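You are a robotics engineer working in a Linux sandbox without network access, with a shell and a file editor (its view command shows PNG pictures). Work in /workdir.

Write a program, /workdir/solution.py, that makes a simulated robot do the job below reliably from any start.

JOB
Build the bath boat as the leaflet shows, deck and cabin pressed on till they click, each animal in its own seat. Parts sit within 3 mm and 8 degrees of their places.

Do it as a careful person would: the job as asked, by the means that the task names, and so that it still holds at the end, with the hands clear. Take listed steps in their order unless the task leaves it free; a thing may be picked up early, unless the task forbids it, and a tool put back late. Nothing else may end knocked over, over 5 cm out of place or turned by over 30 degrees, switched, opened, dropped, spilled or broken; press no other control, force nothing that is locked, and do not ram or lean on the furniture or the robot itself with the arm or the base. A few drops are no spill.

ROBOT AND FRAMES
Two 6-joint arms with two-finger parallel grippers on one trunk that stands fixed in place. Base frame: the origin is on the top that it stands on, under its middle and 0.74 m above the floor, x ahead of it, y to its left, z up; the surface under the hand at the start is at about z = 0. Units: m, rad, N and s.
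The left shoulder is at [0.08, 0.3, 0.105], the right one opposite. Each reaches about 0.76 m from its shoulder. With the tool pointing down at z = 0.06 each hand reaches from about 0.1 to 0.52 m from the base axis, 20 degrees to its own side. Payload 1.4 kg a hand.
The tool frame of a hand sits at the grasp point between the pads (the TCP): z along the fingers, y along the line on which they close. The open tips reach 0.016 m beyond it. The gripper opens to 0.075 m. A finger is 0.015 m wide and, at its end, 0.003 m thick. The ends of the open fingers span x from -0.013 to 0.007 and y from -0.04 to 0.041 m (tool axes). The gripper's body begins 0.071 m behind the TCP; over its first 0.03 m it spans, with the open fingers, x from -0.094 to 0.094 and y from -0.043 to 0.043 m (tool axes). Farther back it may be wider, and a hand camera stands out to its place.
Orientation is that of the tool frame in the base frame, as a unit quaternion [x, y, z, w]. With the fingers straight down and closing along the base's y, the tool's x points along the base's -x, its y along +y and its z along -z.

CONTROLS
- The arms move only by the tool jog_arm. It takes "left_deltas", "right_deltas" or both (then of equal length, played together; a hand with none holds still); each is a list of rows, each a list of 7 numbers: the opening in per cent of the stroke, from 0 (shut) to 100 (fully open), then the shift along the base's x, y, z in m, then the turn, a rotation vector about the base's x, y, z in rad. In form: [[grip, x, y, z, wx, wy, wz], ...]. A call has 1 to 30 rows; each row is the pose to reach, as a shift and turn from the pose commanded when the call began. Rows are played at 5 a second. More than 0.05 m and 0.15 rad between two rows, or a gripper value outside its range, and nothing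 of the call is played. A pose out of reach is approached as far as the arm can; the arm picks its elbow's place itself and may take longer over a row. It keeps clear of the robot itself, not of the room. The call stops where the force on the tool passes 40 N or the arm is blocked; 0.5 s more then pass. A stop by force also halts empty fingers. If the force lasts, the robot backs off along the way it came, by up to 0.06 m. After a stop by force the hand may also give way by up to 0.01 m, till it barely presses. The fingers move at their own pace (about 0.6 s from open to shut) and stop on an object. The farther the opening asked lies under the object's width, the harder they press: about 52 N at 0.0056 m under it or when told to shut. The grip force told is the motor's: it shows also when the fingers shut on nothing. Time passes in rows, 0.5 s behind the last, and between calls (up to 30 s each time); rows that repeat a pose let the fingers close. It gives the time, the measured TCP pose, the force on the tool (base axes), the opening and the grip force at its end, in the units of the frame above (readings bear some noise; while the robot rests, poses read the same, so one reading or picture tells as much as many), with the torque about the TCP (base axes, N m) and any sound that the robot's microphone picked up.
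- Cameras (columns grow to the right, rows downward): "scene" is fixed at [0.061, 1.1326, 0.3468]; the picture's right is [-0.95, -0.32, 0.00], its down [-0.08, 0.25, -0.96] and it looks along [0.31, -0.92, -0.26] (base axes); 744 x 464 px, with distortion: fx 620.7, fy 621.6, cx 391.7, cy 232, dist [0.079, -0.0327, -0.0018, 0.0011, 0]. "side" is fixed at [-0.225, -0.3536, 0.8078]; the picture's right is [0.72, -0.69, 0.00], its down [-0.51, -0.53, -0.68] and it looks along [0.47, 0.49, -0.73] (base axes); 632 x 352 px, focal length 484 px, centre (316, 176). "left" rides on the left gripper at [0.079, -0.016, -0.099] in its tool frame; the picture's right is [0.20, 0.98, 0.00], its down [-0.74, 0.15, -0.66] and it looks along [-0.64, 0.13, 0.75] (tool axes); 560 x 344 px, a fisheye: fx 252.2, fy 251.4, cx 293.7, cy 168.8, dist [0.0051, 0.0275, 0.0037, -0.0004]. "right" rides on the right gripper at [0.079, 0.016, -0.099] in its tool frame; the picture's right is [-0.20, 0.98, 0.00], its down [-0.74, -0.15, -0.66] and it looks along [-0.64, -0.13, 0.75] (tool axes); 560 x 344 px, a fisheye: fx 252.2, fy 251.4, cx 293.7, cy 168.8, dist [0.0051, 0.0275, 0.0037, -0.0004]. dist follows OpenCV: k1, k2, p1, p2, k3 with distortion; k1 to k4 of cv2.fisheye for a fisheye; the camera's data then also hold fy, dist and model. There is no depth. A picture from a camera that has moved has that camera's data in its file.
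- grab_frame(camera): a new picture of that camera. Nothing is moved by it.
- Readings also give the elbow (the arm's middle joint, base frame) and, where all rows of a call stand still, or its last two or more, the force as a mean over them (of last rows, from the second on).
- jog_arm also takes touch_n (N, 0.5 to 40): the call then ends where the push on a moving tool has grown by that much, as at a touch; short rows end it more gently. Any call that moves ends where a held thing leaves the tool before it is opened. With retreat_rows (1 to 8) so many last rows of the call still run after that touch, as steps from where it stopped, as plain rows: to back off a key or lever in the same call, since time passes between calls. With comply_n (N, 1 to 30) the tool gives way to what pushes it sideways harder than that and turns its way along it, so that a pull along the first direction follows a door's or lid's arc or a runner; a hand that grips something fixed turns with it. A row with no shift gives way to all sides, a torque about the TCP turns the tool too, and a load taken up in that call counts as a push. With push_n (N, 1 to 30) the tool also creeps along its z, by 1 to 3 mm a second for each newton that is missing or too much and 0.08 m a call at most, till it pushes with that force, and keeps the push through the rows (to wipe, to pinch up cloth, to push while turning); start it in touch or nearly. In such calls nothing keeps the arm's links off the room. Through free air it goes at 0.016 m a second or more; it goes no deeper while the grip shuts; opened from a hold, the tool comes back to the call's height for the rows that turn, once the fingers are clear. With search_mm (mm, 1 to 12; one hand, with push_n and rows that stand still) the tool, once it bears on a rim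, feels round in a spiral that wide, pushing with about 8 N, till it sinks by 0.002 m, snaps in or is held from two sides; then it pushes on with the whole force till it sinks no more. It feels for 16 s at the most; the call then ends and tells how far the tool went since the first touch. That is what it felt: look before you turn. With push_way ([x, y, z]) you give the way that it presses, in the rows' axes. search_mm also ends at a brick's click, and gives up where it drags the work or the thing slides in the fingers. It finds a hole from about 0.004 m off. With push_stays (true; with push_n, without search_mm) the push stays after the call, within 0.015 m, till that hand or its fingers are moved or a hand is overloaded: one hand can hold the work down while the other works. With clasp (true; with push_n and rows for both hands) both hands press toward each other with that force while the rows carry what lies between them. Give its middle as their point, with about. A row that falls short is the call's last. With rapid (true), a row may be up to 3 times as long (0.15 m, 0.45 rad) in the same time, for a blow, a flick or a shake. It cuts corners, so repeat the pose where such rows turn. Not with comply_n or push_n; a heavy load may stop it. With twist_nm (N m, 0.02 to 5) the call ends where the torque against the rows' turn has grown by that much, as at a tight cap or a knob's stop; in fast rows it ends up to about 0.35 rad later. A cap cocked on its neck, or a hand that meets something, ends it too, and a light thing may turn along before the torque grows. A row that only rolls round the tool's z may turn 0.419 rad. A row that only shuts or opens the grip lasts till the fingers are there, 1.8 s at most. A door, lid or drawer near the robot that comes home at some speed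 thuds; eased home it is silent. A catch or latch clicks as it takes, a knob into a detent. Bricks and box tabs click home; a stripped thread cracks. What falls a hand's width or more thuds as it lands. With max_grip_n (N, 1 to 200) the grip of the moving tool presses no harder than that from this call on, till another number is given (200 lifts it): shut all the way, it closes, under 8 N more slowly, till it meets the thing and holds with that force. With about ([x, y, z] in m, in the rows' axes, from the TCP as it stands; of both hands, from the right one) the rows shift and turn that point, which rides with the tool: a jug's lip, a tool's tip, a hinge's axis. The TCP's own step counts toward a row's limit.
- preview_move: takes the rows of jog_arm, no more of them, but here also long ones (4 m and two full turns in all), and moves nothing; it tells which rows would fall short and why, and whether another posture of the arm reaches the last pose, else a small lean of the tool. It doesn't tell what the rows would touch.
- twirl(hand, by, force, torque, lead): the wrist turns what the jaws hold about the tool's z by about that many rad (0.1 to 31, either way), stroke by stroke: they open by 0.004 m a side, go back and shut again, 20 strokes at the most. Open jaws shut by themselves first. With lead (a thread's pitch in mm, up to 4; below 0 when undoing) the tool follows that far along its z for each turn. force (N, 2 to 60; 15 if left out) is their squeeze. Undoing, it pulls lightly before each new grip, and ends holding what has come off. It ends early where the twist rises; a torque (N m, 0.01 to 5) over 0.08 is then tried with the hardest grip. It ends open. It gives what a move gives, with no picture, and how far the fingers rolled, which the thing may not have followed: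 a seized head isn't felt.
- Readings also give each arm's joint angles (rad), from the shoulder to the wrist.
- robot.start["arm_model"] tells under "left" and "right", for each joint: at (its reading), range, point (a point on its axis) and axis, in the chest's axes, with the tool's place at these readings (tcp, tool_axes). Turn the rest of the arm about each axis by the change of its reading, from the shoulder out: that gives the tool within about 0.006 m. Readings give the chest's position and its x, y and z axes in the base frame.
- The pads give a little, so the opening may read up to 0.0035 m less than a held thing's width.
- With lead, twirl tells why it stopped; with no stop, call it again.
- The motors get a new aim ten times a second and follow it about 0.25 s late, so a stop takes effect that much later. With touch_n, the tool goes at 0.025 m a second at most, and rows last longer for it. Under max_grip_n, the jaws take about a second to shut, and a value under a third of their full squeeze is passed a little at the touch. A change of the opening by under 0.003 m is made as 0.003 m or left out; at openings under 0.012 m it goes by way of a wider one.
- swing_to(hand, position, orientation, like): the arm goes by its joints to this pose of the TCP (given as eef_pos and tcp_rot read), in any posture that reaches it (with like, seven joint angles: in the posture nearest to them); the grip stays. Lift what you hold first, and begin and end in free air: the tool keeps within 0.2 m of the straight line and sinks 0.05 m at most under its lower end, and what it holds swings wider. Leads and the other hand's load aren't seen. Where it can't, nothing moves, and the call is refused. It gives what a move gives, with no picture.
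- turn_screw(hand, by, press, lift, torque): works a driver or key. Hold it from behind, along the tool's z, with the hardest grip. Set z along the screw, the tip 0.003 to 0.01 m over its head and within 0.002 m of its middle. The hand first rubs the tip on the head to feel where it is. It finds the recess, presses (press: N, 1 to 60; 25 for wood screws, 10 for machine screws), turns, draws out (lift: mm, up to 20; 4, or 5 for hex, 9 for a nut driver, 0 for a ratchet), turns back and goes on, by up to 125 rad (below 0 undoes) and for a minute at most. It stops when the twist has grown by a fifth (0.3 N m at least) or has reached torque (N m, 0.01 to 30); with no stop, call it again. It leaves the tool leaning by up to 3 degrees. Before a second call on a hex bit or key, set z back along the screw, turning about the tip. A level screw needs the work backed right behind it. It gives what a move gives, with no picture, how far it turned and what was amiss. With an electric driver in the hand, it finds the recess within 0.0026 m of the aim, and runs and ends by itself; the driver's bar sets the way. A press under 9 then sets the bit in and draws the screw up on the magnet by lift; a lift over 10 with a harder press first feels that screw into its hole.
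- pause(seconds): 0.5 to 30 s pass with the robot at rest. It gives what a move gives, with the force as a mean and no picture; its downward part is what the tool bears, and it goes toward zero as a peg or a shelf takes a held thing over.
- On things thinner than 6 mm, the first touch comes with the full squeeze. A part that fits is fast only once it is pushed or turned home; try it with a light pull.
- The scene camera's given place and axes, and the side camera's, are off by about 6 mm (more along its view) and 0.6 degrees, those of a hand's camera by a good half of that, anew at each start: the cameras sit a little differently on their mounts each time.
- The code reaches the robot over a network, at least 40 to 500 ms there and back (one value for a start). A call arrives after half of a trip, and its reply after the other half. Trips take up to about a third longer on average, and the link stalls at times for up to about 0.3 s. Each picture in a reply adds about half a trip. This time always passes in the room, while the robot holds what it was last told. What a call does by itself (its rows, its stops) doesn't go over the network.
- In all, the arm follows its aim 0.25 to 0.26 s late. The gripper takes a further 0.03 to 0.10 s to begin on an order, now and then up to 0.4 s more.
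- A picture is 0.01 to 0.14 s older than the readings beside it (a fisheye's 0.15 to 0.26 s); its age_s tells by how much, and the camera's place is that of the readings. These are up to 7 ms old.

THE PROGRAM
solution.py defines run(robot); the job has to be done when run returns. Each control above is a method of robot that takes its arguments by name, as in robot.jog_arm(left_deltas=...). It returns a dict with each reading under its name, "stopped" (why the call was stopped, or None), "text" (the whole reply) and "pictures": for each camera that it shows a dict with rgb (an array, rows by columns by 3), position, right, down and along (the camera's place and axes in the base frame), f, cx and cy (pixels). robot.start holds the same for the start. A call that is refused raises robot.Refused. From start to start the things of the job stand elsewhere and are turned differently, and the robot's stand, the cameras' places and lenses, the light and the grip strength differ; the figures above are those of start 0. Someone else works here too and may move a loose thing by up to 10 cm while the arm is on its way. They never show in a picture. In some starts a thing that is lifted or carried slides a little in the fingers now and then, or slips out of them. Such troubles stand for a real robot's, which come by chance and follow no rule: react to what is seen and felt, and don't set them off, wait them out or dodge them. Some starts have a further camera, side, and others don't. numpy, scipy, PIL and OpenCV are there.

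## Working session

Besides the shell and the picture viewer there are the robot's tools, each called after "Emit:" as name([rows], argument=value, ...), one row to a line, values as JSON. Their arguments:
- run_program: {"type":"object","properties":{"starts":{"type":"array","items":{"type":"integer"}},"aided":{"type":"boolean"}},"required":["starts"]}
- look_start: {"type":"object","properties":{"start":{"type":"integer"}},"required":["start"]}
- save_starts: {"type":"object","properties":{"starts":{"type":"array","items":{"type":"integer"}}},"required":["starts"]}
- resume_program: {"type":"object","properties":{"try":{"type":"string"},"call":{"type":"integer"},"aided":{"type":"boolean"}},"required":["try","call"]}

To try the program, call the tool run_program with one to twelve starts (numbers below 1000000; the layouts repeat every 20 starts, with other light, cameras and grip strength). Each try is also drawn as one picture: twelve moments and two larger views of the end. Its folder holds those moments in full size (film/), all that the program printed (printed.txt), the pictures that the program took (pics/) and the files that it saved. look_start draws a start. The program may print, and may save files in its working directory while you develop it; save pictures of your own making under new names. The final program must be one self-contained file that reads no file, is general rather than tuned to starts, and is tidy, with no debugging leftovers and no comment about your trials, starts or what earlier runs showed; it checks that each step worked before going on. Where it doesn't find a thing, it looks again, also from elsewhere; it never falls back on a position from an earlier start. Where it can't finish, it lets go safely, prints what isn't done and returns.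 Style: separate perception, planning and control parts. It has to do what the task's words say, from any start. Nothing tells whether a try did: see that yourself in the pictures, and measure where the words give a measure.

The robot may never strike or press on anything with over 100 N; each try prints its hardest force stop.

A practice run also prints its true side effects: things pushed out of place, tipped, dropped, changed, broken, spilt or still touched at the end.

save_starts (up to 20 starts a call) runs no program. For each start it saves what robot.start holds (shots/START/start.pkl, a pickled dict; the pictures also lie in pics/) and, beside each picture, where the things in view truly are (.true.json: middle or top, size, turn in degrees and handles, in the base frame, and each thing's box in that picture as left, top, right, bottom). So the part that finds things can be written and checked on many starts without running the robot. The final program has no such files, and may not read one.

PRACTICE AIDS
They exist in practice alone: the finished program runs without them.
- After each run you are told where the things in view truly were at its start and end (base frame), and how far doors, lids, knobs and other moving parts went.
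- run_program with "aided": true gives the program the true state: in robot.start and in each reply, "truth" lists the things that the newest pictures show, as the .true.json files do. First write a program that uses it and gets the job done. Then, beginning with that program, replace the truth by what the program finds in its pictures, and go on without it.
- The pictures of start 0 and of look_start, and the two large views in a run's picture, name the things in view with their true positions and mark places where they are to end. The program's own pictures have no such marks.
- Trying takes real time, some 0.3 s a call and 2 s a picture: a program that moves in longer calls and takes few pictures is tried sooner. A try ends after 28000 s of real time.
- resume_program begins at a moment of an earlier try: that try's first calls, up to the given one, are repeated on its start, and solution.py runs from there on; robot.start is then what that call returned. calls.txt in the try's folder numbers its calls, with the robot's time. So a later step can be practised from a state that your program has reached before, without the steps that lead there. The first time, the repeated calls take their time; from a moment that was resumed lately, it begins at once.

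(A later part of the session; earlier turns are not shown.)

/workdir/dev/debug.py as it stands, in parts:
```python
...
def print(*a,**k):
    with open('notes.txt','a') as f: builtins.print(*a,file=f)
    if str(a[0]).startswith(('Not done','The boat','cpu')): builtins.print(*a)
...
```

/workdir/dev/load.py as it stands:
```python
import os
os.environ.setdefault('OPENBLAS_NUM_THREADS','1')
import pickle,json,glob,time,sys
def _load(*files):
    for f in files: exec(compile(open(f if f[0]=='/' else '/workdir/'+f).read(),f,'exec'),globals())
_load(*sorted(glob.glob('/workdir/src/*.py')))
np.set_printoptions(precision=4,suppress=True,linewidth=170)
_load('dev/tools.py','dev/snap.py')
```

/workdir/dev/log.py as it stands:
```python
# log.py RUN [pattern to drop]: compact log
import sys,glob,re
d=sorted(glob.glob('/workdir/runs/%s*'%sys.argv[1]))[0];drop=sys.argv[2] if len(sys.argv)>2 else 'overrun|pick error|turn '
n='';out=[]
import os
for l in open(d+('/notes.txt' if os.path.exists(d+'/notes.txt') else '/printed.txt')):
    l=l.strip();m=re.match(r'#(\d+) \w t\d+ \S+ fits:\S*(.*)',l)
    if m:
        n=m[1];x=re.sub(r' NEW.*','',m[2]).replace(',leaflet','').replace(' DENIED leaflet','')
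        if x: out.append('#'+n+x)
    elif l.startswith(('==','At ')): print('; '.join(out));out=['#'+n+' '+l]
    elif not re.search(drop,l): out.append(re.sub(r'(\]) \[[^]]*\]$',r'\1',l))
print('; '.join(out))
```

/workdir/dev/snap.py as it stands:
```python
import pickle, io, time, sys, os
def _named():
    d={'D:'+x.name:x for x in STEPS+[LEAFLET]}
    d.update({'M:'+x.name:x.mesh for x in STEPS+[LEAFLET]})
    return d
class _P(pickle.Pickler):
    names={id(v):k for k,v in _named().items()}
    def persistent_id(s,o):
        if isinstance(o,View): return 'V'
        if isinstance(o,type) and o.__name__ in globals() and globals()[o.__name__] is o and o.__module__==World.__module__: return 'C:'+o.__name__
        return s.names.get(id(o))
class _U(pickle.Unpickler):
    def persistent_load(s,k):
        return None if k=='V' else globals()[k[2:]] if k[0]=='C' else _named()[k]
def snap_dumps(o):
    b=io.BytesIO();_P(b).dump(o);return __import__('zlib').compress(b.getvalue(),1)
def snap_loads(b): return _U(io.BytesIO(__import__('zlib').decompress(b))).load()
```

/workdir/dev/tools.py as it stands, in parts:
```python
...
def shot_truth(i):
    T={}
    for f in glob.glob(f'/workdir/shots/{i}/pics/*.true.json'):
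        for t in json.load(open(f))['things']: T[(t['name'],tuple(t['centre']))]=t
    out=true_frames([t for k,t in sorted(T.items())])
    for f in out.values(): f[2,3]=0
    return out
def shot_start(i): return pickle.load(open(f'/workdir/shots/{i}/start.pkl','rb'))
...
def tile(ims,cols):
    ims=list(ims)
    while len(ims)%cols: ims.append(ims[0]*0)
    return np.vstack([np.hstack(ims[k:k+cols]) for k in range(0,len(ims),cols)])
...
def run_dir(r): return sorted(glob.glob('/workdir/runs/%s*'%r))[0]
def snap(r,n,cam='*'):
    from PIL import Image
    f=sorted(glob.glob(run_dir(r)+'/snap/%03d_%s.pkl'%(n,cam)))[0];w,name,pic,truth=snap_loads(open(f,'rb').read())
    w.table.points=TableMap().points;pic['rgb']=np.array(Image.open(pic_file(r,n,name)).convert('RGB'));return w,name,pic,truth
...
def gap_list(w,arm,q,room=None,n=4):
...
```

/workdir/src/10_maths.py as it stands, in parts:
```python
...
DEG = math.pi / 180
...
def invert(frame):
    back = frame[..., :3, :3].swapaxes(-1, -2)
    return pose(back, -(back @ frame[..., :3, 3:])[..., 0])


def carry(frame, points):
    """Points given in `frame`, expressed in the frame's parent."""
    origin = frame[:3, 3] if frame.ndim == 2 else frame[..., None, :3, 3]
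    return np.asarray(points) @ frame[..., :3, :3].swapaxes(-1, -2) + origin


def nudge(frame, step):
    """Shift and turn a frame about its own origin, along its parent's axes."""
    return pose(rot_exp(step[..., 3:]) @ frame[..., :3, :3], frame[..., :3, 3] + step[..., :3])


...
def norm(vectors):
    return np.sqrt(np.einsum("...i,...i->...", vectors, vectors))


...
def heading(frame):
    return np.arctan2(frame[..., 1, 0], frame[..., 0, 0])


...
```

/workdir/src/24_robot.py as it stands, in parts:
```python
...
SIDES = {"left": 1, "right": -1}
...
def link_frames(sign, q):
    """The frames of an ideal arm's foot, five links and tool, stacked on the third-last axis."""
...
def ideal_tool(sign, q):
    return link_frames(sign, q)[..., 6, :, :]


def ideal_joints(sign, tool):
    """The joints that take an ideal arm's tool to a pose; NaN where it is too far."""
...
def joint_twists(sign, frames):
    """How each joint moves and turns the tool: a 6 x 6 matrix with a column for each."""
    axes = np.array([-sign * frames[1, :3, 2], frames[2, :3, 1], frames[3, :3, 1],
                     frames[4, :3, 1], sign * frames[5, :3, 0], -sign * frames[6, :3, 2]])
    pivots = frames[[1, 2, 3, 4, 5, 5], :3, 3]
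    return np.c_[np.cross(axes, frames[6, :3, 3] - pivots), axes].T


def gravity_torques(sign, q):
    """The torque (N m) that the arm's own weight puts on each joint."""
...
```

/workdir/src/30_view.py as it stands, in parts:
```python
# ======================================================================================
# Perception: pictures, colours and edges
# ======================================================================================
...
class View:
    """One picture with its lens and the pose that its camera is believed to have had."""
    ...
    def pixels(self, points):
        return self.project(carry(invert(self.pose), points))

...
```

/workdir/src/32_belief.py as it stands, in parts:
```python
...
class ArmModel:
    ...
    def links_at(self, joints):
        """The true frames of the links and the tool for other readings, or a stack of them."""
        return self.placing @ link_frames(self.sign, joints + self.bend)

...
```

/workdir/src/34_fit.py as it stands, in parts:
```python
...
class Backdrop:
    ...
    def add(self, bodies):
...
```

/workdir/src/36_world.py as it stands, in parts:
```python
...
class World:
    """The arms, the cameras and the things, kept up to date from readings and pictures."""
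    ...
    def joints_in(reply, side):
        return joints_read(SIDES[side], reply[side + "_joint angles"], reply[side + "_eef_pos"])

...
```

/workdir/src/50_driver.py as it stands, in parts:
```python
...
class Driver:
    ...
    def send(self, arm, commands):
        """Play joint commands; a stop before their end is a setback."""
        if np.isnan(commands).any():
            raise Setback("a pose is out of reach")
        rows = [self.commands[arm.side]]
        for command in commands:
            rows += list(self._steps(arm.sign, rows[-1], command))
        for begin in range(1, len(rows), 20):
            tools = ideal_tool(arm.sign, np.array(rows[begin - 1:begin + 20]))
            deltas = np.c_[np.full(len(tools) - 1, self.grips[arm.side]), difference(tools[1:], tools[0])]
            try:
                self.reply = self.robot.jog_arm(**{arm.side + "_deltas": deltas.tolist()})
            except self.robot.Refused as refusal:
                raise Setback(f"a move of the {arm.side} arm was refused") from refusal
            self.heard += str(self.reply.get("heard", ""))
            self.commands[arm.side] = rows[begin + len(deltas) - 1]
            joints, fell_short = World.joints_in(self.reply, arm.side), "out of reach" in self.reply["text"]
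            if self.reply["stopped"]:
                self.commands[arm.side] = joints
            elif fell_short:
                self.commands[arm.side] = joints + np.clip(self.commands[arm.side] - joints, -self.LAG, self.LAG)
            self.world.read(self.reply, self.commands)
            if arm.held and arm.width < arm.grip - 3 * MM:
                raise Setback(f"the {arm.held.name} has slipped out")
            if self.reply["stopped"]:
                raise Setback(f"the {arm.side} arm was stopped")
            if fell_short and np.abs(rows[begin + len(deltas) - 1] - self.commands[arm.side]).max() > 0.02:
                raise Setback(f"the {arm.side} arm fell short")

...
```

```bash
cd /workdir/dev; cat > cmd.py <<'E'
# cmd.py RUN a b : integrated commands against readings
from load import *
r=sys.argv[1];a,b=map(int,sys.argv[2:4])
L=pickle.load(open(run_dir(r)+'/log.pkl','rb'));w=snap(r,0,'scene')[0]
C={s:ideal_tool(x.sign,x.joints) for s,x in w.arms.items()}
for n,name,kw,rep in L:
    if name!='jog_arm': continue
    s=list(kw)[0].split('_')[0];d=np.array(kw[s+'_deltas']);C[s]=nudge(C[s],d[-1,1:]);q=World.joints_in(rep,s)
    if rep['stopped']: C[s]=ideal_tool(SIDES[s],q)
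    if a<=n<=b: qc=ideal_joints(SIDES[s],C[s]);print(n,s[0],len(d),'cmd',qc.round(3),'cmd-meas',((qc-q)*1000).round(),rep[s+'_wrist_force'],rep[s+'_wrist_torque'])
E
mv cmd.py icmd.py; python3 icmd.py 018_start21 10 58; cat t27.py
```

```text
10 r 1 cmd [0.174 0.552 1.194 1.125 1.42  1.737] cmd-meas [  3.  16.  -5. -14.  -9.   9.] [-2.7, -0.1, -0.8] [-0.05, 0.08, 0.03]
11 l 20 cmd [ 0.46  -0.073  1.464  1.48   1.325 -0.99 ] cmd-meas [ -4. -19.  16.   6.   6.  17.] [2.3, -0.7, 1.6] [-0.04, -0.03, -0.06]
12 l 20 cmd [-0.463 -0.331  1.522  1.48   1.336 -0.268] cmd-meas [ -8. -12.  12.   6.   3.  14.] [2.0, 0.2, 1.3] [0.0, -0.03, -0.02]
13 l 20 cmd [-1.67  -0.019  1.664  1.423  1.498  0.044] cmd-meas [-10.  11.   6.  -3.   8. -12.] [-0.3, 0.8, 1.4] [-0.05, -0.03, 0.04]
14 l 4 cmd [-1.776  0.172  1.591  1.29   1.532  0.017] cmd-meas [ -7.  15. -20. -10.   5.  -7.] [0.8, -2.1, -0.7] [-0.07, -0.01, 0.03]
15 r 15 cmd [0.478 0.312 1.8   1.034 1.582 1.194] cmd-meas [  6.  14.   4.  -8.   9. -11.] [1.2, -0.1, 1.2] [0.01, 0.06, 0.0]
17 r 11 cmd [0.474 0.335 1.82  0.997 1.589 1.202] cmd-meas [  8.  19.  10. -10.   8.   8.] [-0.1, -0.8, 1.4] [0.0, 0.04, 0.02]
19 r 12 cmd [0.476 0.359 1.86  0.935 1.584 1.206] cmd-meas [  6.  17.  13. -13.   8.  12.] [0.4, -1.1, 3.5] [0.0, 0.04, 0.02]
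21 r 1 cmd [0.476 0.359 1.86  0.935 1.584 1.206] cmd-meas [  6.  18.  13. -11.   9.  10.] [1.4, 0.2, 5.5] [-0.11, 0.13, 0.07]
22 r 5 cmd [0.462 0.306 1.796 1.011 1.584 1.185] cmd-meas [ -2. -33. -15.   8.   4.  -9.] [-0.3, 0.2, -3.5] [0.04, -0.06, 0.01]
24 r 6 cmd [0.828 0.211 1.895 1.    1.556 1.563] cmd-meas [  3. -26.  14.  -5. -13.  15.] [3.0, 1.9, -0.6] [-0.05, -0.05, 0.03]
26 r 11 cmd [0.829 0.27  1.923 0.952 1.577 1.562] cmd-meas [  2.  13.  11. -12.   1.   3.] [0.2, -1.1, 0.9] [-0.05, -0.02, -0.01]
27 r 11 cmd [0.826 0.282 1.951 0.907 1.57  1.556] cmd-meas [  6.  15.  12. -16.   4.  11.] [0.1, -0.4, 1.6] [-0.04, -0.02, 0.01]
28 r 4 cmd [0.826 0.286 1.957 0.897 1.57  1.556] cmd-meas [  6.  18.  18. -24.   1.  11.] [0.1, 1.7, 2.7] [-0.2, -0.13, -0.02]
29 r 1 cmd [0.826 0.286 1.957 0.897 1.57  1.556] cmd-meas [  7.  19.  16. -17.   3.  10.] [0.7, 0.2, 0.7] [-0.06, -0.01, 0.02]
30 r 5 cmd [0.806 0.222 1.881 0.992 1.568 1.527] cmd-meas [ -6. -24. -13.   8.   1. -11.] [-0.6, 0.5, -1.7] [0.02, 0.0, -0.05]
32 r 1 cmd [0.806 0.222 1.881 0.992 1.568 1.527] cmd-meas [ -5. -24. -11.   3.   0.  -9.] [-0.7, 1.3, -1.6] [0.01, -0.02, -0.05]
33 r 20 cmd [ 0.447  0.752  0.846  1.332  1.335 -0.557] cmd-meas [ -5.  27. -25.  14. -12. -33.] [-7.5, -2.9, -3.3] [0.01, -0.08, -0.05]
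34 r 4 cmd [ 0.382  0.95   0.692  1.277  1.297 -0.941] cmd-meas [ -2.  11.  -4. -11. -12. -16.] [-1.5, -0.6, 1.0] [-0.03, 0.05, -0.03]
36 r 11 cmd [ 0.407  0.969  0.731  1.235  1.326 -0.919] cmd-meas [  5.  29. -12.   2.   8.   4.] [0.8, -0.2, 1.9] [0.02, 0.04, 0.06]
38 r 13 cmd [ 0.415  0.97   0.801  1.15   1.317 -0.906] cmd-meas [  6.  25.   6. -14.   8.   9.] [-1.4, -1.1, 1.4] [0.04, -0.01, 0.05]
40 r 15 cmd [ 0.413  0.971  0.799  1.15   1.316 -0.906] cmd-meas [ 7. 25.  9. -8.  5.  9.] [0.5, -1.7, 1.4] [0.01, 0.0, 0.06]
42 r 15 cmd [ 0.414  0.971  0.806  1.142  1.316 -0.903] cmd-meas [ 6. 24.  7. -6.  7. 10.] [0.5, 0.3, 2.2] [0.01, 0.02, 0.06]
44 l 2 cmd [-1.772  0.161  1.598  1.298  1.529  0.024] cmd-meas [-0.  0.  0. -0.  0. -0.] [0.8, 0.7, -0.7] [0.01, 0.02, 0.0]
45 r 2 cmd [ 0.407  0.957  0.774  1.161  1.303 -0.914] cmd-meas [  2.  11. -25.  10.  -4.   1.] [-6.1, -2.2, -1.8] [0.03, -0.07, 0.01]
46 r 5 cmd [ 0.388  0.926  0.716  1.231  1.286 -0.937] cmd-meas [ -7. -16. -48.  32. -11. -15.] [0.6, 0.8, -1.5] [-0.04, -0.06, -0.03]
47 r 1 cmd [ 0.388  0.926  0.716  1.231  1.286 -0.937] cmd-meas [ -6. -16. -19.  11.  -7. -10.] [-1.7, -0.2, -2.2] [0.03, -0.01, -0.02]
48 r 16 cmd [0.482 0.893 0.837 1.151 1.831 0.678] cmd-meas [  7.  23.  10. -13.  14.  18.] [-0.7, -0.2, 1.1] [0.0, 0.08, 0.06]
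50 r 11 cmd [0.46  0.904 0.867 1.112 1.831 0.655] cmd-meas [-4. 27.  5. -8. 13. -5.] [-1.1, 0.0, 1.5] [0.03, 0.07, -0.04]
52 r 12 cmd [0.451 0.933 0.903 1.057 1.824 0.648] cmd-meas [ -5.  26.   7. -10.  12.  -5.] [0.3, 0.6, 1.7] [0.02, 0.07, -0.03]
54 r 1 cmd [0.451 0.933 0.903 1.057 1.824 0.648] cmd-meas [-5. 25.  7. -9. 11. -5.] [-1.8, 0.0, 2.7] [0.08, 0.05, 0.05]
55 r 7 cmd [0.45  0.956 0.704 1.226 1.824 0.647] cmd-meas [ -4.  31. -48.  29.  12.  -6.] [-7.0, -2.2, -2.2] [0.04, -0.02, -0.02]
57 l 8 cmd [-1.869 -0.296  1.821  1.356  1.552 -0.172] cmd-meas [ -7.  -8.  16. -15.   7. -17.] [-0.1, 1.2, 2.5] [-0.03, -0.06, -0.01]
58 r 17 cmd [0.97  0.051 2.04  0.676 1.628 0.117] cmd-meas [  5. -15.   0. -18.  -8. -14.] [1.8, 2.9, -1.2] [-0.03, 0.03, -0.07]
# table map at a snapshot: t27.py RUN N [RUN N ...]
from load import *
ims=[]
for r,n in zip(sys.argv[1::2],sys.argv[2::2]):
    w,name,pic,truth=snap(r,int(n));v=w.table.votes;P=w.table.points
    im=np.zeros(v.shape+(3,),np.uint8);im[...,1]=np.clip(v*40,0,255);im[...,2]=np.clip(-v*40,0,255);im[...,0]=(w.table.inside(P)>0)*120
    im=cv2.resize(im[::-1,::-1].copy(),None,fx=3,fy=3,interpolation=0)
    px=lambda p:(int((1.2-p[1])*300),int((1.1-p[0])*300))
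    for t in w.things: cv2.circle(im,px(t.frame[:3,3]),4,(255,255,255),-1);cv2.putText(im,t.name[:3],px(t.frame[:3,3]),0,.4,(0,0,0),1)
    for g in w.guesses: cv2.circle(im,px(g.frame[:3,3]),6,(0,255,255),1)
    for p in ((.06,.3),(.06,-.3),(0,0)): cv2.circle(im,px(p),10,(255,0,255),1)
    ims.append(im)
cv2.imwrite('v/a.png',tile(ims,2))
```

```bash
cd /workdir/dev; cat > t33.py <<'E'
from load import *
import re
D=[]
for r in sorted(glob.glob('/workdir/runs/018_*')):
    r=os.path.basename(r);L=pickle.load(open(run_dir(r)+'/log.pkl','rb'));w=snap(r,0,'scene')[0]
    ways={};last=None
    for l in open(run_dir(r)+'/notes.txt'):
        m=re.match(r'\s*overrun \[([^]]*)\] \[([^]]*)\]',l)
        if m: last=(np.array(m[1].split(),float),np.array(m[2].split(),float));continue
        m=re.match(r'\s*#(\d+) ',l)
        if m and last: ways[int(m[1])-1]=last
        if m or 'put' in l: last=None
    C={s:ideal_tool(x.sign,x.joints) for s,x in w.arms.items()};z0={s:C[s][2,3] for s in C};bad=set();ep=0
    for n,name,kw,rep in L:
        if name!='jog_arm': continue
        s=list(kw)[0].split('_')[0];d=np.array(kw[s+'_deltas']);C[s]=nudge(C[s],d[-1,1:]);q=World.joints_in(rep,s)
        if rep['stopped'] or 'out of reach' in rep['text']: bad.add(s)
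        if norm(d[-1,1:4])>.06: ep+=1
        if n in ways and s not in bad:
            qc=ideal_joints(SIDES[s],C[s]);J=joint_twists(SIDES[s],link_frames(SIDES[s],q))
            D.append(dict(key=(r,s),n=n,ep=(r,ep),lag=(qc-q)*1000,way=ways[n][1],over=ways[n][0],Ji=np.linalg.inv(J),tau=gravity_torques(SIDES[s],q),z0=z0[s],q=q))
pickle.dump(D,open('lag.pkl','wb'));print(len(D))
keys=sorted({d['key'] for d in D});K=len(keys)
# unknowns: per joint [way, way*|tau|, 1, tau], per key Cartesian e(6)
A=[];y=[]
for d in D:
    for j in range(6):
        a=np.zeros(24+6*K);a[4*j:4*j+4]=d['way'][j],d['way'][j]*abs(d['tau'][j]),1,d['tau'][j];k=24+6*keys.index(d['key']);a[k:k+6]=d['Ji'][j];A.append(a);y.append(d['lag'][j])
A=np.array(A);y=np.array(y);reg=np.r_[np.tile([.01,.3,.3,1],6),np.tile([1,1,.3,.3,.3,.3],K)];wt=np.ones(len(y))
for _ in range(5):
    x=np.linalg.solve((A.T*wt)@A/9+np.diag(reg**2),(A.T*wt)@y/9);res=y-A@x;wt=1/(1+(res/6)**2)
print(x[:24].reshape(6,4).round(2));res=res.reshape(-1,6);print('sd',res.std(0).round(1),'mad',(1.48*np.median(abs(res),0)).round(1))
for k,key in enumerate(keys):
    m=np.array([d['key']==key for d in D]);W=np.array([d['way'] for d in D])
    print(key,m.sum(),'z0 %.1f'%(1000*[d for d in D if d['key']==key][0]['z0']),x[24+6*k:30+6*k].round(1),'way-res',(res*W)[m].mean(0).round(1))
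first=np.array([i==0 or D[i]['ep']!=D[i-1]['ep'] for i in range(len(D))]);O=np.array([d['over'] for d in D])
print('first overrun rms',np.sqrt((O[first]**2).mean(0)).round(1),'later',np.sqrt((O[~first]**2).mean(0)).round(1))
print('within-episode diff/sqrt2',(np.diff(res,axis=0)[~first[1:]].std(0)/2**.5).round(1))
E
python3 t33.py
```

```text
407
[[ 5.57  0.    0.59  0.  ]
 [ 7.67  1.34 -2.82  0.11]
 [13.14 -0.26 -0.86 -0.13]
 [ 0.55  7.56 -7.84 -2.33]
 [ 5.59  5.6   5.34 -0.84]
 [ 9.22  0.03  0.67 -0.01]]
sd [4.4 7.2 9.5 8.7 8.1 4.4] mad [2.1 3.5 4.9 4.7 2.7 2.5]
('018_start21', 'right') 47 z0 121.8 [-0.   0.5 -0.1  1.2  0.9  1. ] way-res [-0.1 -0.   0.5 -0.5 -0.8 -0.3]
('018_start25', 'left') 80 z0 117.8 [ 0.3 -0.4 -0.   0.  -0.4 -0.3] way-res [ 0.7  0.5 -0.3  0.4  0.5 -0.3]
('018_start25', 'right') 4 z0 124.9 [-0.2 -0.6  0.2  0.1  2.1  2.1] way-res [ 0.6  1.   0.5 -0.5 -0.8 -0.5]
('018_start26', 'left') 93 z0 118.5 [-0.1  0.1 -0.2  0.1 -0.9 -0.3] way-res [ 0.2 -0.7  0.7  0.2 -0.1  0.6]
('018_start26', 'right') 5 z0 125.5 [-0.3 -0.8 -0.3 -1.1 -0.2 -0.3] way-res [ 3.  -1.1  0.5 -0.   1.4  1.5]
('018_start27', 'left') 101 z0 117.3 [ 0.4  0.4  0.3 -0.1 -0.7  1.3] way-res [-0.7  0.  -0.8 -0.1  0.   0.2]
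('018_start27', 'right') 7 z0 125.0 [-0.2  0.1 -0.3  0.6 -2.1 -1.2] way-res [ 0.3 -0.7  0.3  0.3  1.4  0.2]
('018_start29', 'right') 12 z0 124.7 [ 0.2  0.1 -0.  -0.1 -0.9 -0.5] way-res [ 0.6 -0.5 -0.1  1.3 -0.3 -0.2]
('018_start31', 'left') 58 z0 118.5 [  1.3  -0.7  10.7  -3.4 -22.4   7.2] way-res [ 0.5  2.4 -5.3 -5.2  0.3 -1.3]
first overrun rms [4.3 7.9 7.9 7.2 5.3 4.7] later [2.3 4.4 6.2 5.6 3.1 3.2]
within-episode diff/sqrt2 [1.8 3.4 5.  4.1 3.4 2.5]
```

```bash
cd /workdir/dev; python3 - <<'E'
from load import *
for r in ('018_start31','018_start29'):
  L=pickle.load(open(run_dir(r)+'/log.pkl','rb'));last=''
  for n,name,kw,rep in L:
    if name!='jog_arm': continue
    x=[l for l in rep['text'].splitlines() if not l.startswith(("left_","right_","chest","time","left joints allow","right joints allow"))]
    if x!=last and n<415: print(n,list(kw)[0][0],rep['stopped'],[l[:250] for l in x])
    last=x
E
python3 log.py 018_start31 'overrun|pick error|hover|width|put ' | head -24 | cut -c1-700
```

```text
1 l None []
31 r stopped in row 12 (right hand): the arm was blocked (forearm on something outside); the commanded pose is now the measured one ['the right forearm leant on something, up to 24 N', 'stops so far: 1', 'stopped in row 12 (right hand): the arm was blocked (forearm on something outside); the commanded pose is now the measured one']
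32 l None ['stops so far: 1']
34 r None ['the right forearm leant on something, up to 5 N', 'stops so far: 1']
35 l None ['stops so far: 1']
117 l None ['heard: snap', 'stops so far: 1']
118 l None ['stops so far: 1']
146 r stopped in row 3 (right hand): the arm was blocked (forearm on something outside); the commanded pose is now the measured one ['the right forearm leant on something, up to 23 N', 'stops so far: 2', 'stopped in row 3 (right hand): the arm was blocked (forearm on something outside); the commanded pose is now the measured one']
147 l None ['stops so far: 2']
196 l None ['heard: snap', 'stops so far: 2']
197 l None ['stops so far: 2']
292 r stopped in row 4 (right hand): the arm was blocked; the commanded pose is now the measured one ['the right forearm leant on something, up to 19 N', 'stops so far: 3', 'stopped in row 4 (right hand): the arm was blocked; the commanded pose is now the measured one']
293 l None ['stops so far: 3']
1 r None []
89 r stopped in row 6 (right hand): the held thing left the tool; the commanded pose is now the measured one ['stopped in row 6 (right hand): the held thing left the tool; the commanded pose is now the measured one']
90 l None []
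berth 32.2 440 [18.9 19.6 19.9]
#7 == hull hull l w24 tilt0 r0.30 c0.0 via(0.40,0.38); in hand [-0.8 -0.1 0.2 | 0.4 0.2 0.2]
#25 == ballast ballast l w17 tilt10 r0.42 c0.4
#25 At the ballast: the left arm finds no way.; mishap
#25 == ballast ballast l w43 tilt0 r0.43 c0.6
#25 At the ballast: the right arm was stopped.; mishap
#25 == ballast ballast l w17 tilt10 r0.42 c1.2; in hand [1.0 0.0 -0.5 | -0.1 -0.0 0.0]; enter [-0.4 -0.4 -4.6 | 0.0 -0.1 0.1] 0.69; home [0.2 -0.9 0.1 | 0.1 -0.1 0.1] 4.14; seated True [0.4 -0.6 0.4 | -0.4 0.7 0.5]
#60 == wheel wheel l w42 tilt45 r0.58 c2.6; shift wheel 5.8 0.59 0.58 [2.1 3.3 0.7 | 2.9 -1.9 -0.1]; in hand [-1.1 0.0 2.1 | 0.1 -0.3 0.1]; enter [-0.6 0.2 -5.3 | 0.1 -0.1 -0.1] 1.61; home [0.6 0.1 0.4 | 0.0 -0.4 -0.2] 3.38; seated True [-0.1 -0.0 0.8 | -0.1 -1.9 -0.6]
#86 == deck deck l w52 tilt20 r0.51 c1.6; in hand [0.0 -1.0 0.3 | -0.2 -0.2 -0.0]; enter [-0.1 -0.2 -3.4 | 0.2 -0.0 -0.1] 3.02; home [0.4 0.1 1.5 | 0.3 -0.1 -0.1] 6.39; press 8 [0.6 -0.7 0.4 | 0.1 -0.0 -0.2] [0.19, -0.44, 9.49]; press 13 [-0.6 0.2 -0.6 | 0.0 0.1 0.0] [-0.62, -0.86, 15.24]; press 18 [-1.3 -0.5 -2.1 | -0.1 0.2 0.1] [-1.85, -1.23, 19.22] [0.43, -0.4, -0.05] snap; seated True [-1.0 0.4 0.0 | 0.5 0.0 -0.1]
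#121 == hood hood r w52 tilt20 r0.12 c3.7 via(0.17,0.10); turn mast 11 [-0.006 -0.071 -0.095 -0.178 -0.239 -0.255 -0.253 -0.206 -0.193 -0.154 -0.01   0.   ]; in hand [0.0 2.6 -0.8 | -0.2 -0.2 0.4]
#143 == hood hood l w52 tilt0 r0.22 c0.2
#143 At the hood: the right arm was stopped.; mishap
#143 == hood hood l w52 tilt10 r0.22 c0.6; in hand [-0.0 0.5 -0.2 | -0.2 0.3 -0.2]; enter [-0.6 0.1 -4.7 | -0.0 0.2 -0.0] 1.33; home [0.0 0.1 -0.3 | -0.1 0.1 -0.0] 2.61; seated True [-0.2 -0.2 0.1 | -0.2 0.1 -0.2]
#172 == cabin cabin l w48 tilt0 r0.32 c0.0; in hand [0.5 -0.0 -0.6 | 0.4 0.2 0.1]; enter [-0.2 -0.1 -4.7 | 0.0 -0.1 0.1] 1.44; home [0.4 -0.3 1.8 | -0.0 -0.1 0.1] 5.51; press 8 [0.1 -0.1 0.8 | -0.1 -0.1 0.1] [0.11, 0.15, 10.56]; press 13 [0.6 -1.0 -0.1 | -0.3 -0.1 0.0] [0.9, 0.46, 15.39]; press 18 [0.9 -0.9 -1.4 | -0.4 -0.1 0.0] [-0.75, 1.09, 20.47] [-0.41, 0.07, 0.03] snap; seated True [0.4 0.2 0.3 | -0.2 -0.2 0.1]
#200 == roof roof l w68 tilt10 r0.48 c1.3; recovered roof [2.8 -0.8 0.0 | 0.1 -0.1 -0.2]
#211 At the roof: the fingers don't get to the roof.; mishap
#211 == roof roof l w54 tilt20 r0.49 c1.4; in hand [-0.4 0.1 0.3 | -0.6 -0.2 0.2]; enter [0.1 0.2 -4.8 | -0.0 -0.1 0.1] 1.44; home [1.2 -0.4 0.7 | -0.1 -0.3 0.0] 5.28; seated True [-0.4 0.4 2.0 | -0.2 0.4 -0.1]
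#240 == aft funnel aft funnel l w18 tilt40 r0.56 c1.9; in hand [0.2 0.0 -0.3 | -0.2 0.0 -0.0]; enter [-0.0 -0.4 -5.0 | 0.1 0.1 0.1] 1.85; home [-1.0 -1.8 1.0 | 0.0 0.4 0.1] 4.81; seated True [-1.0 -1.1 0.8 | -0.0 0.0 -0.0]
#266 == fore funnel fore funnel l w18 tilt10 r0.34 c0.1; in hand [0.0 0.4 1.0 | 0.1 -0.3 1.5]; enter [0.6 -0.2 -4.3 | -0.1 -0.0 0.2] 1.55; home [0.3 -0.2 0.6 | -0.1 0.0 0.1] 2.41; seated True [0.6 -0.2 0.6 | 0.1 -0.2 0.0]
#290 == mast mast r w18 tilt45 r0.38 c4.3 via(0.47,0.18)
#290 At the mast: the right arm was stopped.; mishap
#290 == mast mast r w7 tilt10 r0.38 c4.5 via(0.32,0.03)
#290 At the mast: the right arm finds no way.; mishap
#290 == mast mast r w7 tilt10 r0.38 c4.9 via(0.35,0.03)
```

```bash
cd /workdir/dev; cat > t34.py <<'E'
from load import *
r='018_start31';L=pickle.load(open(run_dir(r)+'/log.pkl','rb'));T=shot_truth(11);print(T['leaflet'][:3,3],heading(T['leaflet'])/DEG)
for n,m in ((31,25),(34,25),(146,143),(292,290)):
    w=snap(r,m)[0];rep=L[n-1][3];a=w.arms['right'];q=World.joints_in(rep,'right');lk=a.links_at(q)
    print(n,q.round(2),'elbow',lk[3,:3,3].round(3),'wrist',lk[4,:3,3].round(3),'tool',lk[6,:3,3].round(3),'wall',w.table.wall.round(2),(invert(T['leaflet'])@w.leaflet.frame)[:2,3].round(3),round(heading(w.leaflet.frame)/DEG));print('   ',gap_list(w,a,q),'in leaflet frame',carry(invert(T['leaflet']),lk[4,:3,3]).round(3))
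E
python3 t34.py; python3 t27.py 018_start31 25 018_start21 43 018_start21 77 018_start29 78
```

```text
[ 0.605 -0.027  0.   ] -45.0
31 [-0.87 -0.08  1.46  1.43  1.61 -0.23] elbow [ 0.06  -0.303  0.365] wrist [ 0.204 -0.479  0.474] tool [ 0.224 -0.519  0.234] wall [ 0.79 -0.61  0.   -0.66] [ 0.013 -0.003] -45
    58 L4-wall, 80 hand-leaflet, 80 hand-robot, 80 hand-robot in leaflet frame [ 0.037 -0.603  0.474]
34 [-0.82 -0.08  1.46  1.44  1.61 -0.22] elbow [ 0.059 -0.303  0.365] wrist [ 0.212 -0.472  0.475] tool [ 0.233 -0.509  0.234] wall [ 0.79 -0.61  0.   -0.66] [ 0.013 -0.003] -45
    56 L4-wall, 80 hand-leaflet, 80 hand-robot, 80 hand-robot in leaflet frame [ 0.037 -0.592  0.475]
146 [-0.62 -0.02  1.27  1.49  1.44  0.34] elbow [ 0.072 -0.311  0.369] wrist [ 0.243 -0.436  0.506] tool [ 0.318 -0.44   0.275] wall [ 0.79 -0.61  0.   -0.66] [0.009 0.001] -45
    48 L4-wall, 63 hand-wall, 80 hand-leaflet, 80 hand-robot in leaflet frame [ 0.033 -0.545  0.506]
292 [-0.49 -0.04  1.38  1.4   1.48  0.4 ] elbow [ 0.067 -0.308  0.368] wrist [ 0.263 -0.414  0.487] tool [ 0.337 -0.413  0.255] wall [ 0.79 -0.61  0.   -0.66] [0.006 0.005] -45
    47 L4-wall, 66 hand-wall, 80 hand-leaflet, 80 hand-robot in leaflet frame [ 0.032 -0.516  0.487]
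```

View /workdir/dev/v/a.png

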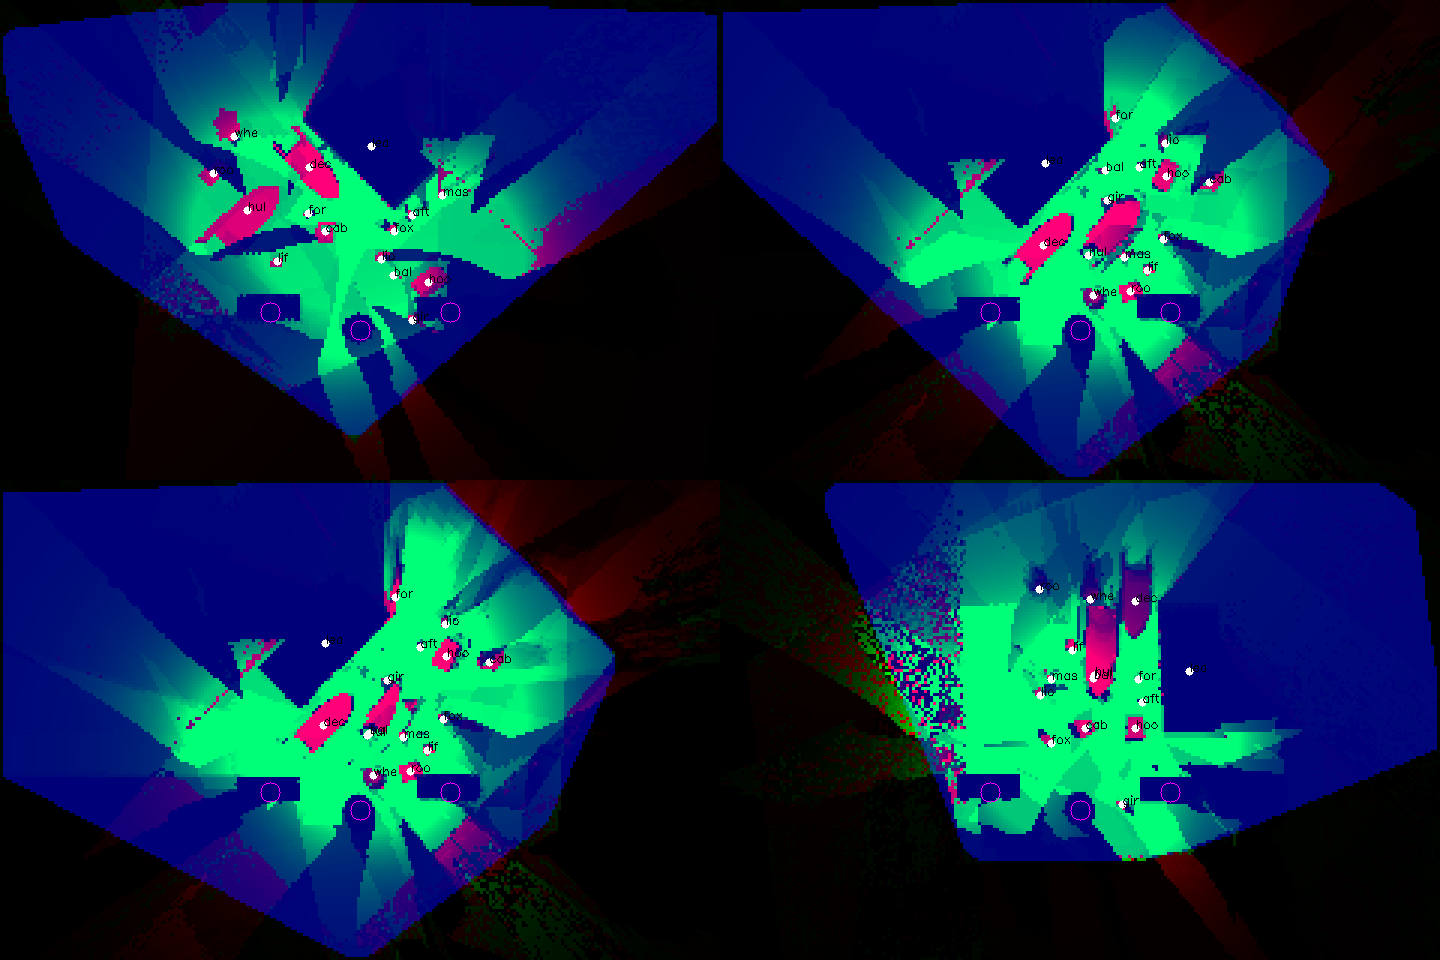

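```bash
cd /workdir/dev; sed -n 1,200p ../src/28_palette.py; sed -n '/^class View/,/^class Edges/p' ../src/30_view.py; cat > t35.py <<'E'
from load import *
ims=[]
for i in range(20):
    T=shot_truth(i)
    if 'leaflet' not in T: continue
    s=shot_start(i);row=[]
    for cam in ('scene','side'):
        v=View(s['pictures'][cam]);x,y=np.meshgrid(np.arange(.3,-.1,-.005),np.arange(.9,-.9,-.005),indexing='ij')
        P=carry(T['leaflet'],np.stack([x,y,0*x],-1));uv=v.pixels(P).astype(np.float32)
        im=cv2.remap(np.ascontiguousarray(s['pictures'][cam]['rgb'][:,:,::-1]),uv[...,0],uv[...,1],1);im=cv2.convertScaleAbs(im,alpha=1.5)
        im[40,::6]=(0,0,255);im[30,::12]=(0,255,255);row.append(im)
    row=np.hstack(row);cv2.putText(row,'%d %.0f'%(i,heading(T['leaflet'])/DEG),(2,75),0,.5,(0,255,0),1);ims.append(row)
cv2.imwrite('v/a.png',tile(ims,2))
E
python3 t35.py
```

```text
# ======================================================================================
# Models: the paints, relative to the colour of the table
# ======================================================================================

PAINTS = np.array([  # mean and spread of the three colour features, and their correlations
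    (0.001, 0.000, -0.12, 0.007, 0.005, 0.21, 0.00, 0.00, 0.00),  # table
    (0.445, -0.023, -0.93, 0.105, 0.016, 0.30, -0.65, -0.15, -0.10),  # red
    (0.049, -0.038, 0.10, 0.009, 0.007, 0.25, -0.35, 0.00, 0.10),  # white
    (0.140, -0.242, -0.45, 0.024, 0.046, 0.33, -0.80, -0.40, 0.45),  # yellow
    (0.112, -0.230, -0.28, 0.014, 0.030, 0.28, -0.55, 0.00, 0.10),  # lemon
    (0.169, -0.197, -0.43, 0.017, 0.024, 0.27, -0.65, 0.30, -0.15),  # ochre
    (0.290, -0.104, -0.78, 0.040, 0.028, 0.28, -0.50, 0.00, 0.20),  # brown
    (0.330, -0.117, -0.50, 0.055, 0.024, 0.31, -0.20, -0.30, -0.20),  # orange
    (-0.195, -0.250, -0.58, 0.038, 0.040, 0.28, 0.85, 0.30, 0.10),  # green
    (-0.124, 0.192, -0.98, 0.035, 0.046, 0.37, -0.80, 0.40, -0.50),  # blue
    (0.115, 0.170, -0.95, 0.032, 0.052, 0.52, 0.25, 0.00, -0.20),  # purple
    (0.035, -0.015, -1.35, 0.038, 0.017, 0.38, -0.10, -0.20, 0.00),  # black
    (0.036, -0.026, -0.08, 0.012, 0.008, 0.38, -0.50, 0.00, 0.00),  # steel
    (-0.015, 0.003, -0.25, 0.016, 0.010, 0.26, -0.20, 0.10, -0.10),  # glass
    (0.052, -0.045, 0.05, 0.016, 0.014, 0.30, -0.35, 0.00, 0.10),  # printed paper
    (0.020, -0.005, -0.55, 0.100, 0.050, 0.40, 0.00, 0.00, 0.00),  # steel that mirrors the ground
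])
PAINT_MEAN = PAINTS[:, :3]
PAINT_SHARPNESS = np.linalg.inv([np.array([(1, a, b), (a, 1, c), (b, c, 1)]) * np.outer(spreads, spreads)
                                 for *spreads, a, b, c in PAINTS[:, 3:]])
ANY_COLOUR = 12.0  # the likelihood of a colour that belongs to none of the paints
LENS_CIRCLE = 292  # px; a fisheye picture is black beyond it

class View:
    """One picture with its lens and the pose that its camera is believed to have had."""

    def __init__(self, picture):
        self.rgb = np.asarray(picture["rgb"], np.float32)
        self.height, self.width = self.rgb.shape[:2]
        self.fisheye = picture.get("model") == "fisheye"
        self.focal = np.array([picture["f"], picture.get("fy", picture["f"])], float)
        self.centre = np.array([picture["cx"], picture["cy"]], float)
        self.bend = np.array(picture.get("dist", np.zeros(5)), float)
        axes = np.array([picture["right"], picture["down"], picture["along"]], float).T
        self.pose = pose(Rotation.from_matrix(axes).as_matrix(), picture["position"])
        self.colour = self.rgb / 128

    def _gains(self):
        features = colour_features(cv2.GaussianBlur(self.colour, (3, 3), 0.6))
        gains = paint_gains(features)
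        detail = np.abs(features - cv2.GaussianBlur(features, (0, 0), 3)) @ np.float32([3, 3, 1]) > 0.17
        busy = cv2.GaussianBlur(detail.astype(np.float32), (0, 0), 8)
        gains[PRINT] = np.minimum(np.clip(12 * busy - 1, -1, 1), -gains[TABLE])
        gains[MIRROR] = np.clip(-0.1 - features[..., 2], -0.2, 0.3)
        return gains

    def gains(self, paints, pixels):
        return self._gains[paints, pixels[..., 1], pixels[..., 0]]

    def project(self, points):
        """Pixels of points given in the camera's frame."""
        k = self.bend
        if self.fisheye:
            off_axis = norm(points[..., :2]) + 1e-12
            angle = np.arctan2(off_axis, points[..., 2])
            a2 = angle * angle
            scale = angle * (1 + a2 * (k[0] + a2 * (k[1] + a2 * (k[2] + a2 * k[3])))) / off_axis
            return points[..., :2] * scale[..., None] * self.focal + self.centre
        depth = np.maximum(points[..., 2], 0.8 * norm(points[..., :2]) + 1e-9)
        x, y = points[..., 0] / depth, points[..., 1] / depth
        r2 = x * x + y * y
        scale = 1 + r2 * (k[0] + r2 * (k[1] + r2 * k[4]))
        flat = np.stack([x * scale + 2 * k[2] * x * y + k[3] * (r2 + 2 * x * x),
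                         y * scale + 2 * k[3] * x * y + k[2] * (r2 + 2 * y * y)], -1)
        return flat * self.focal + self.centre

    def rays(self, pixels):
        """Unit rays through pixels, in the camera's frame."""
        flat = (np.asarray(pixels, float) - self.centre) / self.focal
        for _ in range(6):
            if self.fisheye:
                angle = norm(flat)[..., None]
                rays = np.concatenate([flat * np.sinc(angle / np.pi), np.cos(angle)], -1)
            else:
                rays = unit(np.concatenate([flat, np.ones_like(flat[..., :1])], -1))
            flat = flat + 0.85 * (pixels - self.project(rays)) / self.focal
        return rays

    def shows(self, pixels, border=2):
        inside = np.all((pixels > border) & (pixels < [self.width - 1 - border,
                                                       self.height - 1 - border]), -1)
        return inside & (norm(pixels - self.centre) < (LENS_CIRCLE if self.fisheye else 1e4))

    def pixels(self, points):
        return self.project(carry(invert(self.pose), points))

    def sample(self, pixels, image=None):
        image = self.colour if image is None else image
        grid = pixels.reshape(-1, pixels.shape[-2], 2).astype(np.float32)
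        values = cv2.remap(image, grid, None, cv2.INTER_LINEAR, borderMode=cv2.BORDER_REPLICATE)
        return values.reshape(pixels.shape[:-1] + image.shape[2:])


def cast_scene(bodies, eye, rays):
    """Distance, paint and index of the first of the (mesh, pose) bodies along each ray."""
    depth, paint = np.full(len(rays), np.inf), np.full(len(rays), TABLE)
    owner = np.full(len(rays), -1)
    for index, (mesh, frame) in enumerate(bodies):
        far, met = mesh.cast((eye - frame[:3, 3]) @ frame[:3, :3], rays @ frame[:3, :3])
        nearer = far < depth
        depth[nearer], paint[nearer], owner[nearer] = far[nearer], met[nearer], index
    return depth, paint, owner


class Edges:
```

View /workdir/dev/v/a.png

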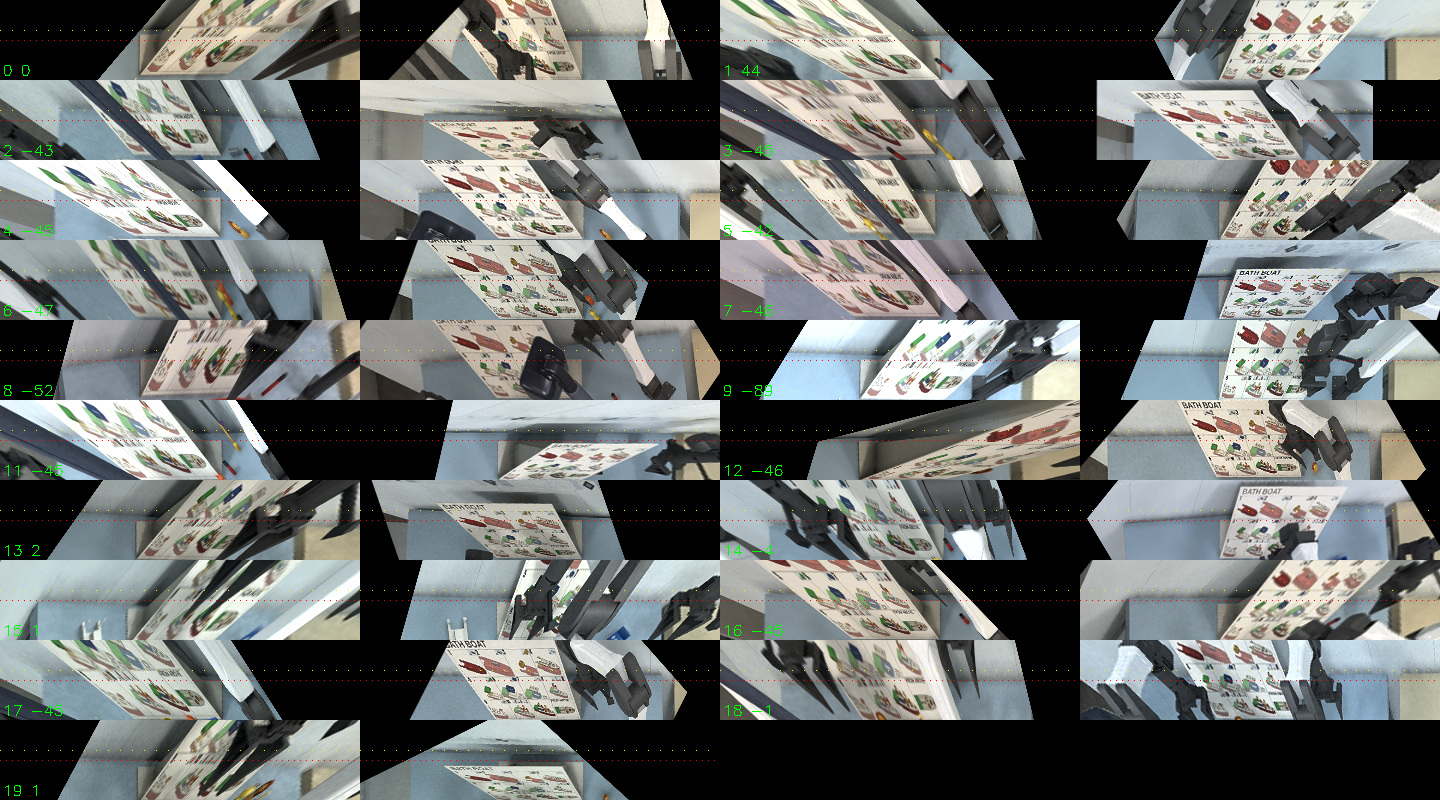

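```bash
cd /workdir/dev; awk '/== mast/{f=1} /== lifebuoy/{f=0} f' ../runs/018_start31/notes.txt | grep -v overrun | cut -c1-150 | tail -42; grep -h inspect ../runs/018_start2[567]/notes.txt; cat see.py
```

```text
    == mast mast r w18 tilt45 r0.38 c4.3 via(0.47,0.18)
At the mast: the right arm was stopped.
    mishap 
    == mast mast r w7 tilt10 r0.38 c4.5 via(0.32,0.03)
At the mast: the right arm finds no way.
    mishap 
    == mast mast r w7 tilt10 r0.38 c4.9 via(0.35,0.03)
At the mast: the right arm finds no way.
    mishap 
    == mast mast r w18 tilt45 r0.38 c5.2 via(0.47,0.18)
    #306 r t605 0.4s fits:mas6 DENIED leaflet
    #308 r t608 0.1s fits:mas6 DENIED leaflet
    pick error [1.5 1.0 53.9 | 0.0 1.1 0.1]
    #310 r t613 1.5s fits:lea4 DENIED mast LOST mast
At the mast: the mast isn't seen where it was.
    mishap 
    #316 r t624 1.5s fits:fox5,lea3,mas6 NEW mast
    == mast mast l w7 tilt60 r0.68 c5.6
    #322 l t648 0.3s fits:mas6 DENIED leaflet
    #324 l t651 0.1s fits:mas6
    pick error [3.5 0.4 30.0 | 0.2 0.3 0.6]
    #326 l t655 0.3s fits:mas4
    pick error [1.1 0.2 0.5 | 0.1 0.1 0.1]
    width 0.0058 0.0068
    #329 l t658 0.2s fits:mas5
    in hand [-0.4 -0.5 0.7 | 0.3 0.2 -0.9]
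    #333 l t679 0.3s fits:mas5,fun6,fun6,lea4
    #335 l t682 0.2s fits:mas5,fun6,fun7,roo5,lea4
    #337 l t686 0.2s fits:roo5,fun6,fun5,mas5,lea4
    hover [0.5 0.1 3.9 | 0.0 0.2 0.0] [0.6 0.3 0.2 | 0.4 0.6 2.3]
    #340 l t693 0.3s fits:roo5,hoo7,fun6,cab7,dec5,fun5,mas5,lea4
    enter [1.2 0.0 -5.3 | -0.3 0.2 -0.1] 1.86
    home [-0.6 0.0 1.3 | -0.4 0.5 -0.3] 2.42 
    #345 l t699 0.4s fits:hoo7,cab7,roo5,fun6,dec5,mas4,fun5,lea4
    seated True [-1.4 -0.4 0.8 | 1.0 -0.6 -0.8]
    inspect hood 0 [0.2 -0.3 0.4 | -0.0 -0.2 0.2]
    inspect roof 0 [0.1 -0.1 1.0 | 0.5 -0.3 0.7]
    inspect aft funnel 0 [-0.2 0.5 1.6 | -0.8 0.1 -0.0]
    inspect fore funnel 0 [-0.5 0.1 1.4 | -0.9 -0.1 -0.0]
    inspect mast 0 [0.1 0.4 1.4 | -0.7 0.3 0.3]
    inspect lifebuoy 0 [-0.7 0.0 0.7 | -0.1 -0.0 -0.0]
    inspect lion 0 [-0.9 -0.0 0.9 | -0.1 0.4 0.4]
    inspect giraffe 0 [0.3 -0.1 0.9 | -0.3 0.0 -0.4]
    inspect fox 0 [-0.2 0.4 0.9 | -0.6 -0.1 0.3]
    inspect hood 0 [-0.0 0.6 -0.2 | -0.7 0.1 0.0]
    inspect roof 0 [-0.7 1.0 1.1 | 0.4 0.1 -0.2]
    inspect aft funnel 0 [0.2 -0.7 1.1 | 0.8 0.1 0.0]
    inspect fore funnel 0 [-0.1 -0.7 1.0 | 0.9 0.3 0.0]
    inspect mast 0 [0.4 -0.4 1.1 | 0.6 -0.3 1.8]
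    inspect lifebuoy 0 [-0.0 0.7 -0.3 | -0.1 -0.7 -0.0]
    inspect lion 0 [0.2 1.4 0.4 | -0.6 0.0 0.0]
    inspect giraffe 0 [-0.5 0.0 0.1 | -1.8 0.0 -2.4]
    inspect fox 0 [-0.6 -0.4 0.9 | -1.8 0.1 2.7]
    inspect hood 0 [-0.0 0.2 0.2 | -0.8 0.4 0.9]
    inspect roof 0 [0.2 0.1 1.1 | 0.1 0.0 -0.5]
    inspect aft funnel 0 [-0.4 -0.2 1.0 | -0.1 0.3 -0.0]
    inspect fore funnel 0 [-0.6 -0.4 0.7 | -0.1 0.6 0.0]
    inspect mast 0 [0.1 -0.1 1.0 | -0.3 0.0 7.7]
    inspect lifebuoy 0 [0.1 1.0 0.3 | 0.1 -0.6 -0.0]
    inspect lion 0 [-0.3 0.6 0.8 | -0.4 -0.1 -0.9]
    inspect giraffe 0 [-0.1 -0.2 0.2 | -1.0 0.2 1.3]
    inspect fox 0 [-0.2 0.2 1.0 | -1.2 -0.3 1.0]
    inspect hood 0 [0.3 0.3 0.1 | -0.6 -0.6 0.6]
    inspect roof 0 [0.3 -0.4 0.9 | -0.2 -0.2 0.0]
    inspect aft funnel 0 [-0.5 -0.9 1.0 | 0.4 0.3 0.0]
    inspect fore funnel 1 [-0.6 -1.1 0.9 | -0.0 0.1 0.0]
    inspect mast 0 [-0.2 -0.5 1.1 | 0.7 -0.0 3.6]
    inspect lifebuoy 0 [0.1 0.8 -0.0 | -0.9 -0.4 -0.0]
    inspect lion 0 [-0.5 0.4 0.5 | -1.1 0.3 -0.5]
    inspect giraffe 0 [0.0 0.0 0.1 | -1.1 0.2 0.5]
    inspect fox 0 [-0.8 -0.2 0.3 | -2.3 1.0 0.2]
# see.py RUN PART|- n1 n2 ... : belief after each picture; opts raw, sN (scale), cN (columns), zN (crop size)
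from load import *
r,part=sys.argv[1:3];ns=[int(a) for a in sys.argv[3:] if a.isdigit()];o={a[0]:float(a[1:]) for a in sys.argv[3:] if a[0] in 'scz'}
S=o.get('s',1.5 if part=='-' else 3);ims=[]
for n in ns:
    w,name,pic,truth=snap(r,n);k=w.observe(name,pic);b=w.bodies();v=k.view
    im=canvas(v,S) if 'raw' in sys.argv else overlay(v,b,range(len(w.things)),S)
    if part!='-':
        p=w.parts[[x for x in w.parts if x.startswith(part)][0]];im=crop_at(im,v.pixels(carry(p.frame,p.mesh.middle))*S,int(o.get('z',480)))
        f=k.fits.get(p);print(n,show6(difference(p.local,np.eye(4))),f and 'sup %.2f fill %.2f shown %.2f size %.0f sur %.1f'%(f.support,f.fill,f.shown,f.size,f.surprise))
    cv2.putText(im,str(n),(5,22),0,.7,(255,255,255),2);ims.append(im)
cv2.imwrite('v/a.png',tile(ims,int(o.get('c',min(len(ims),2 if part=='-' else 3)))))
```

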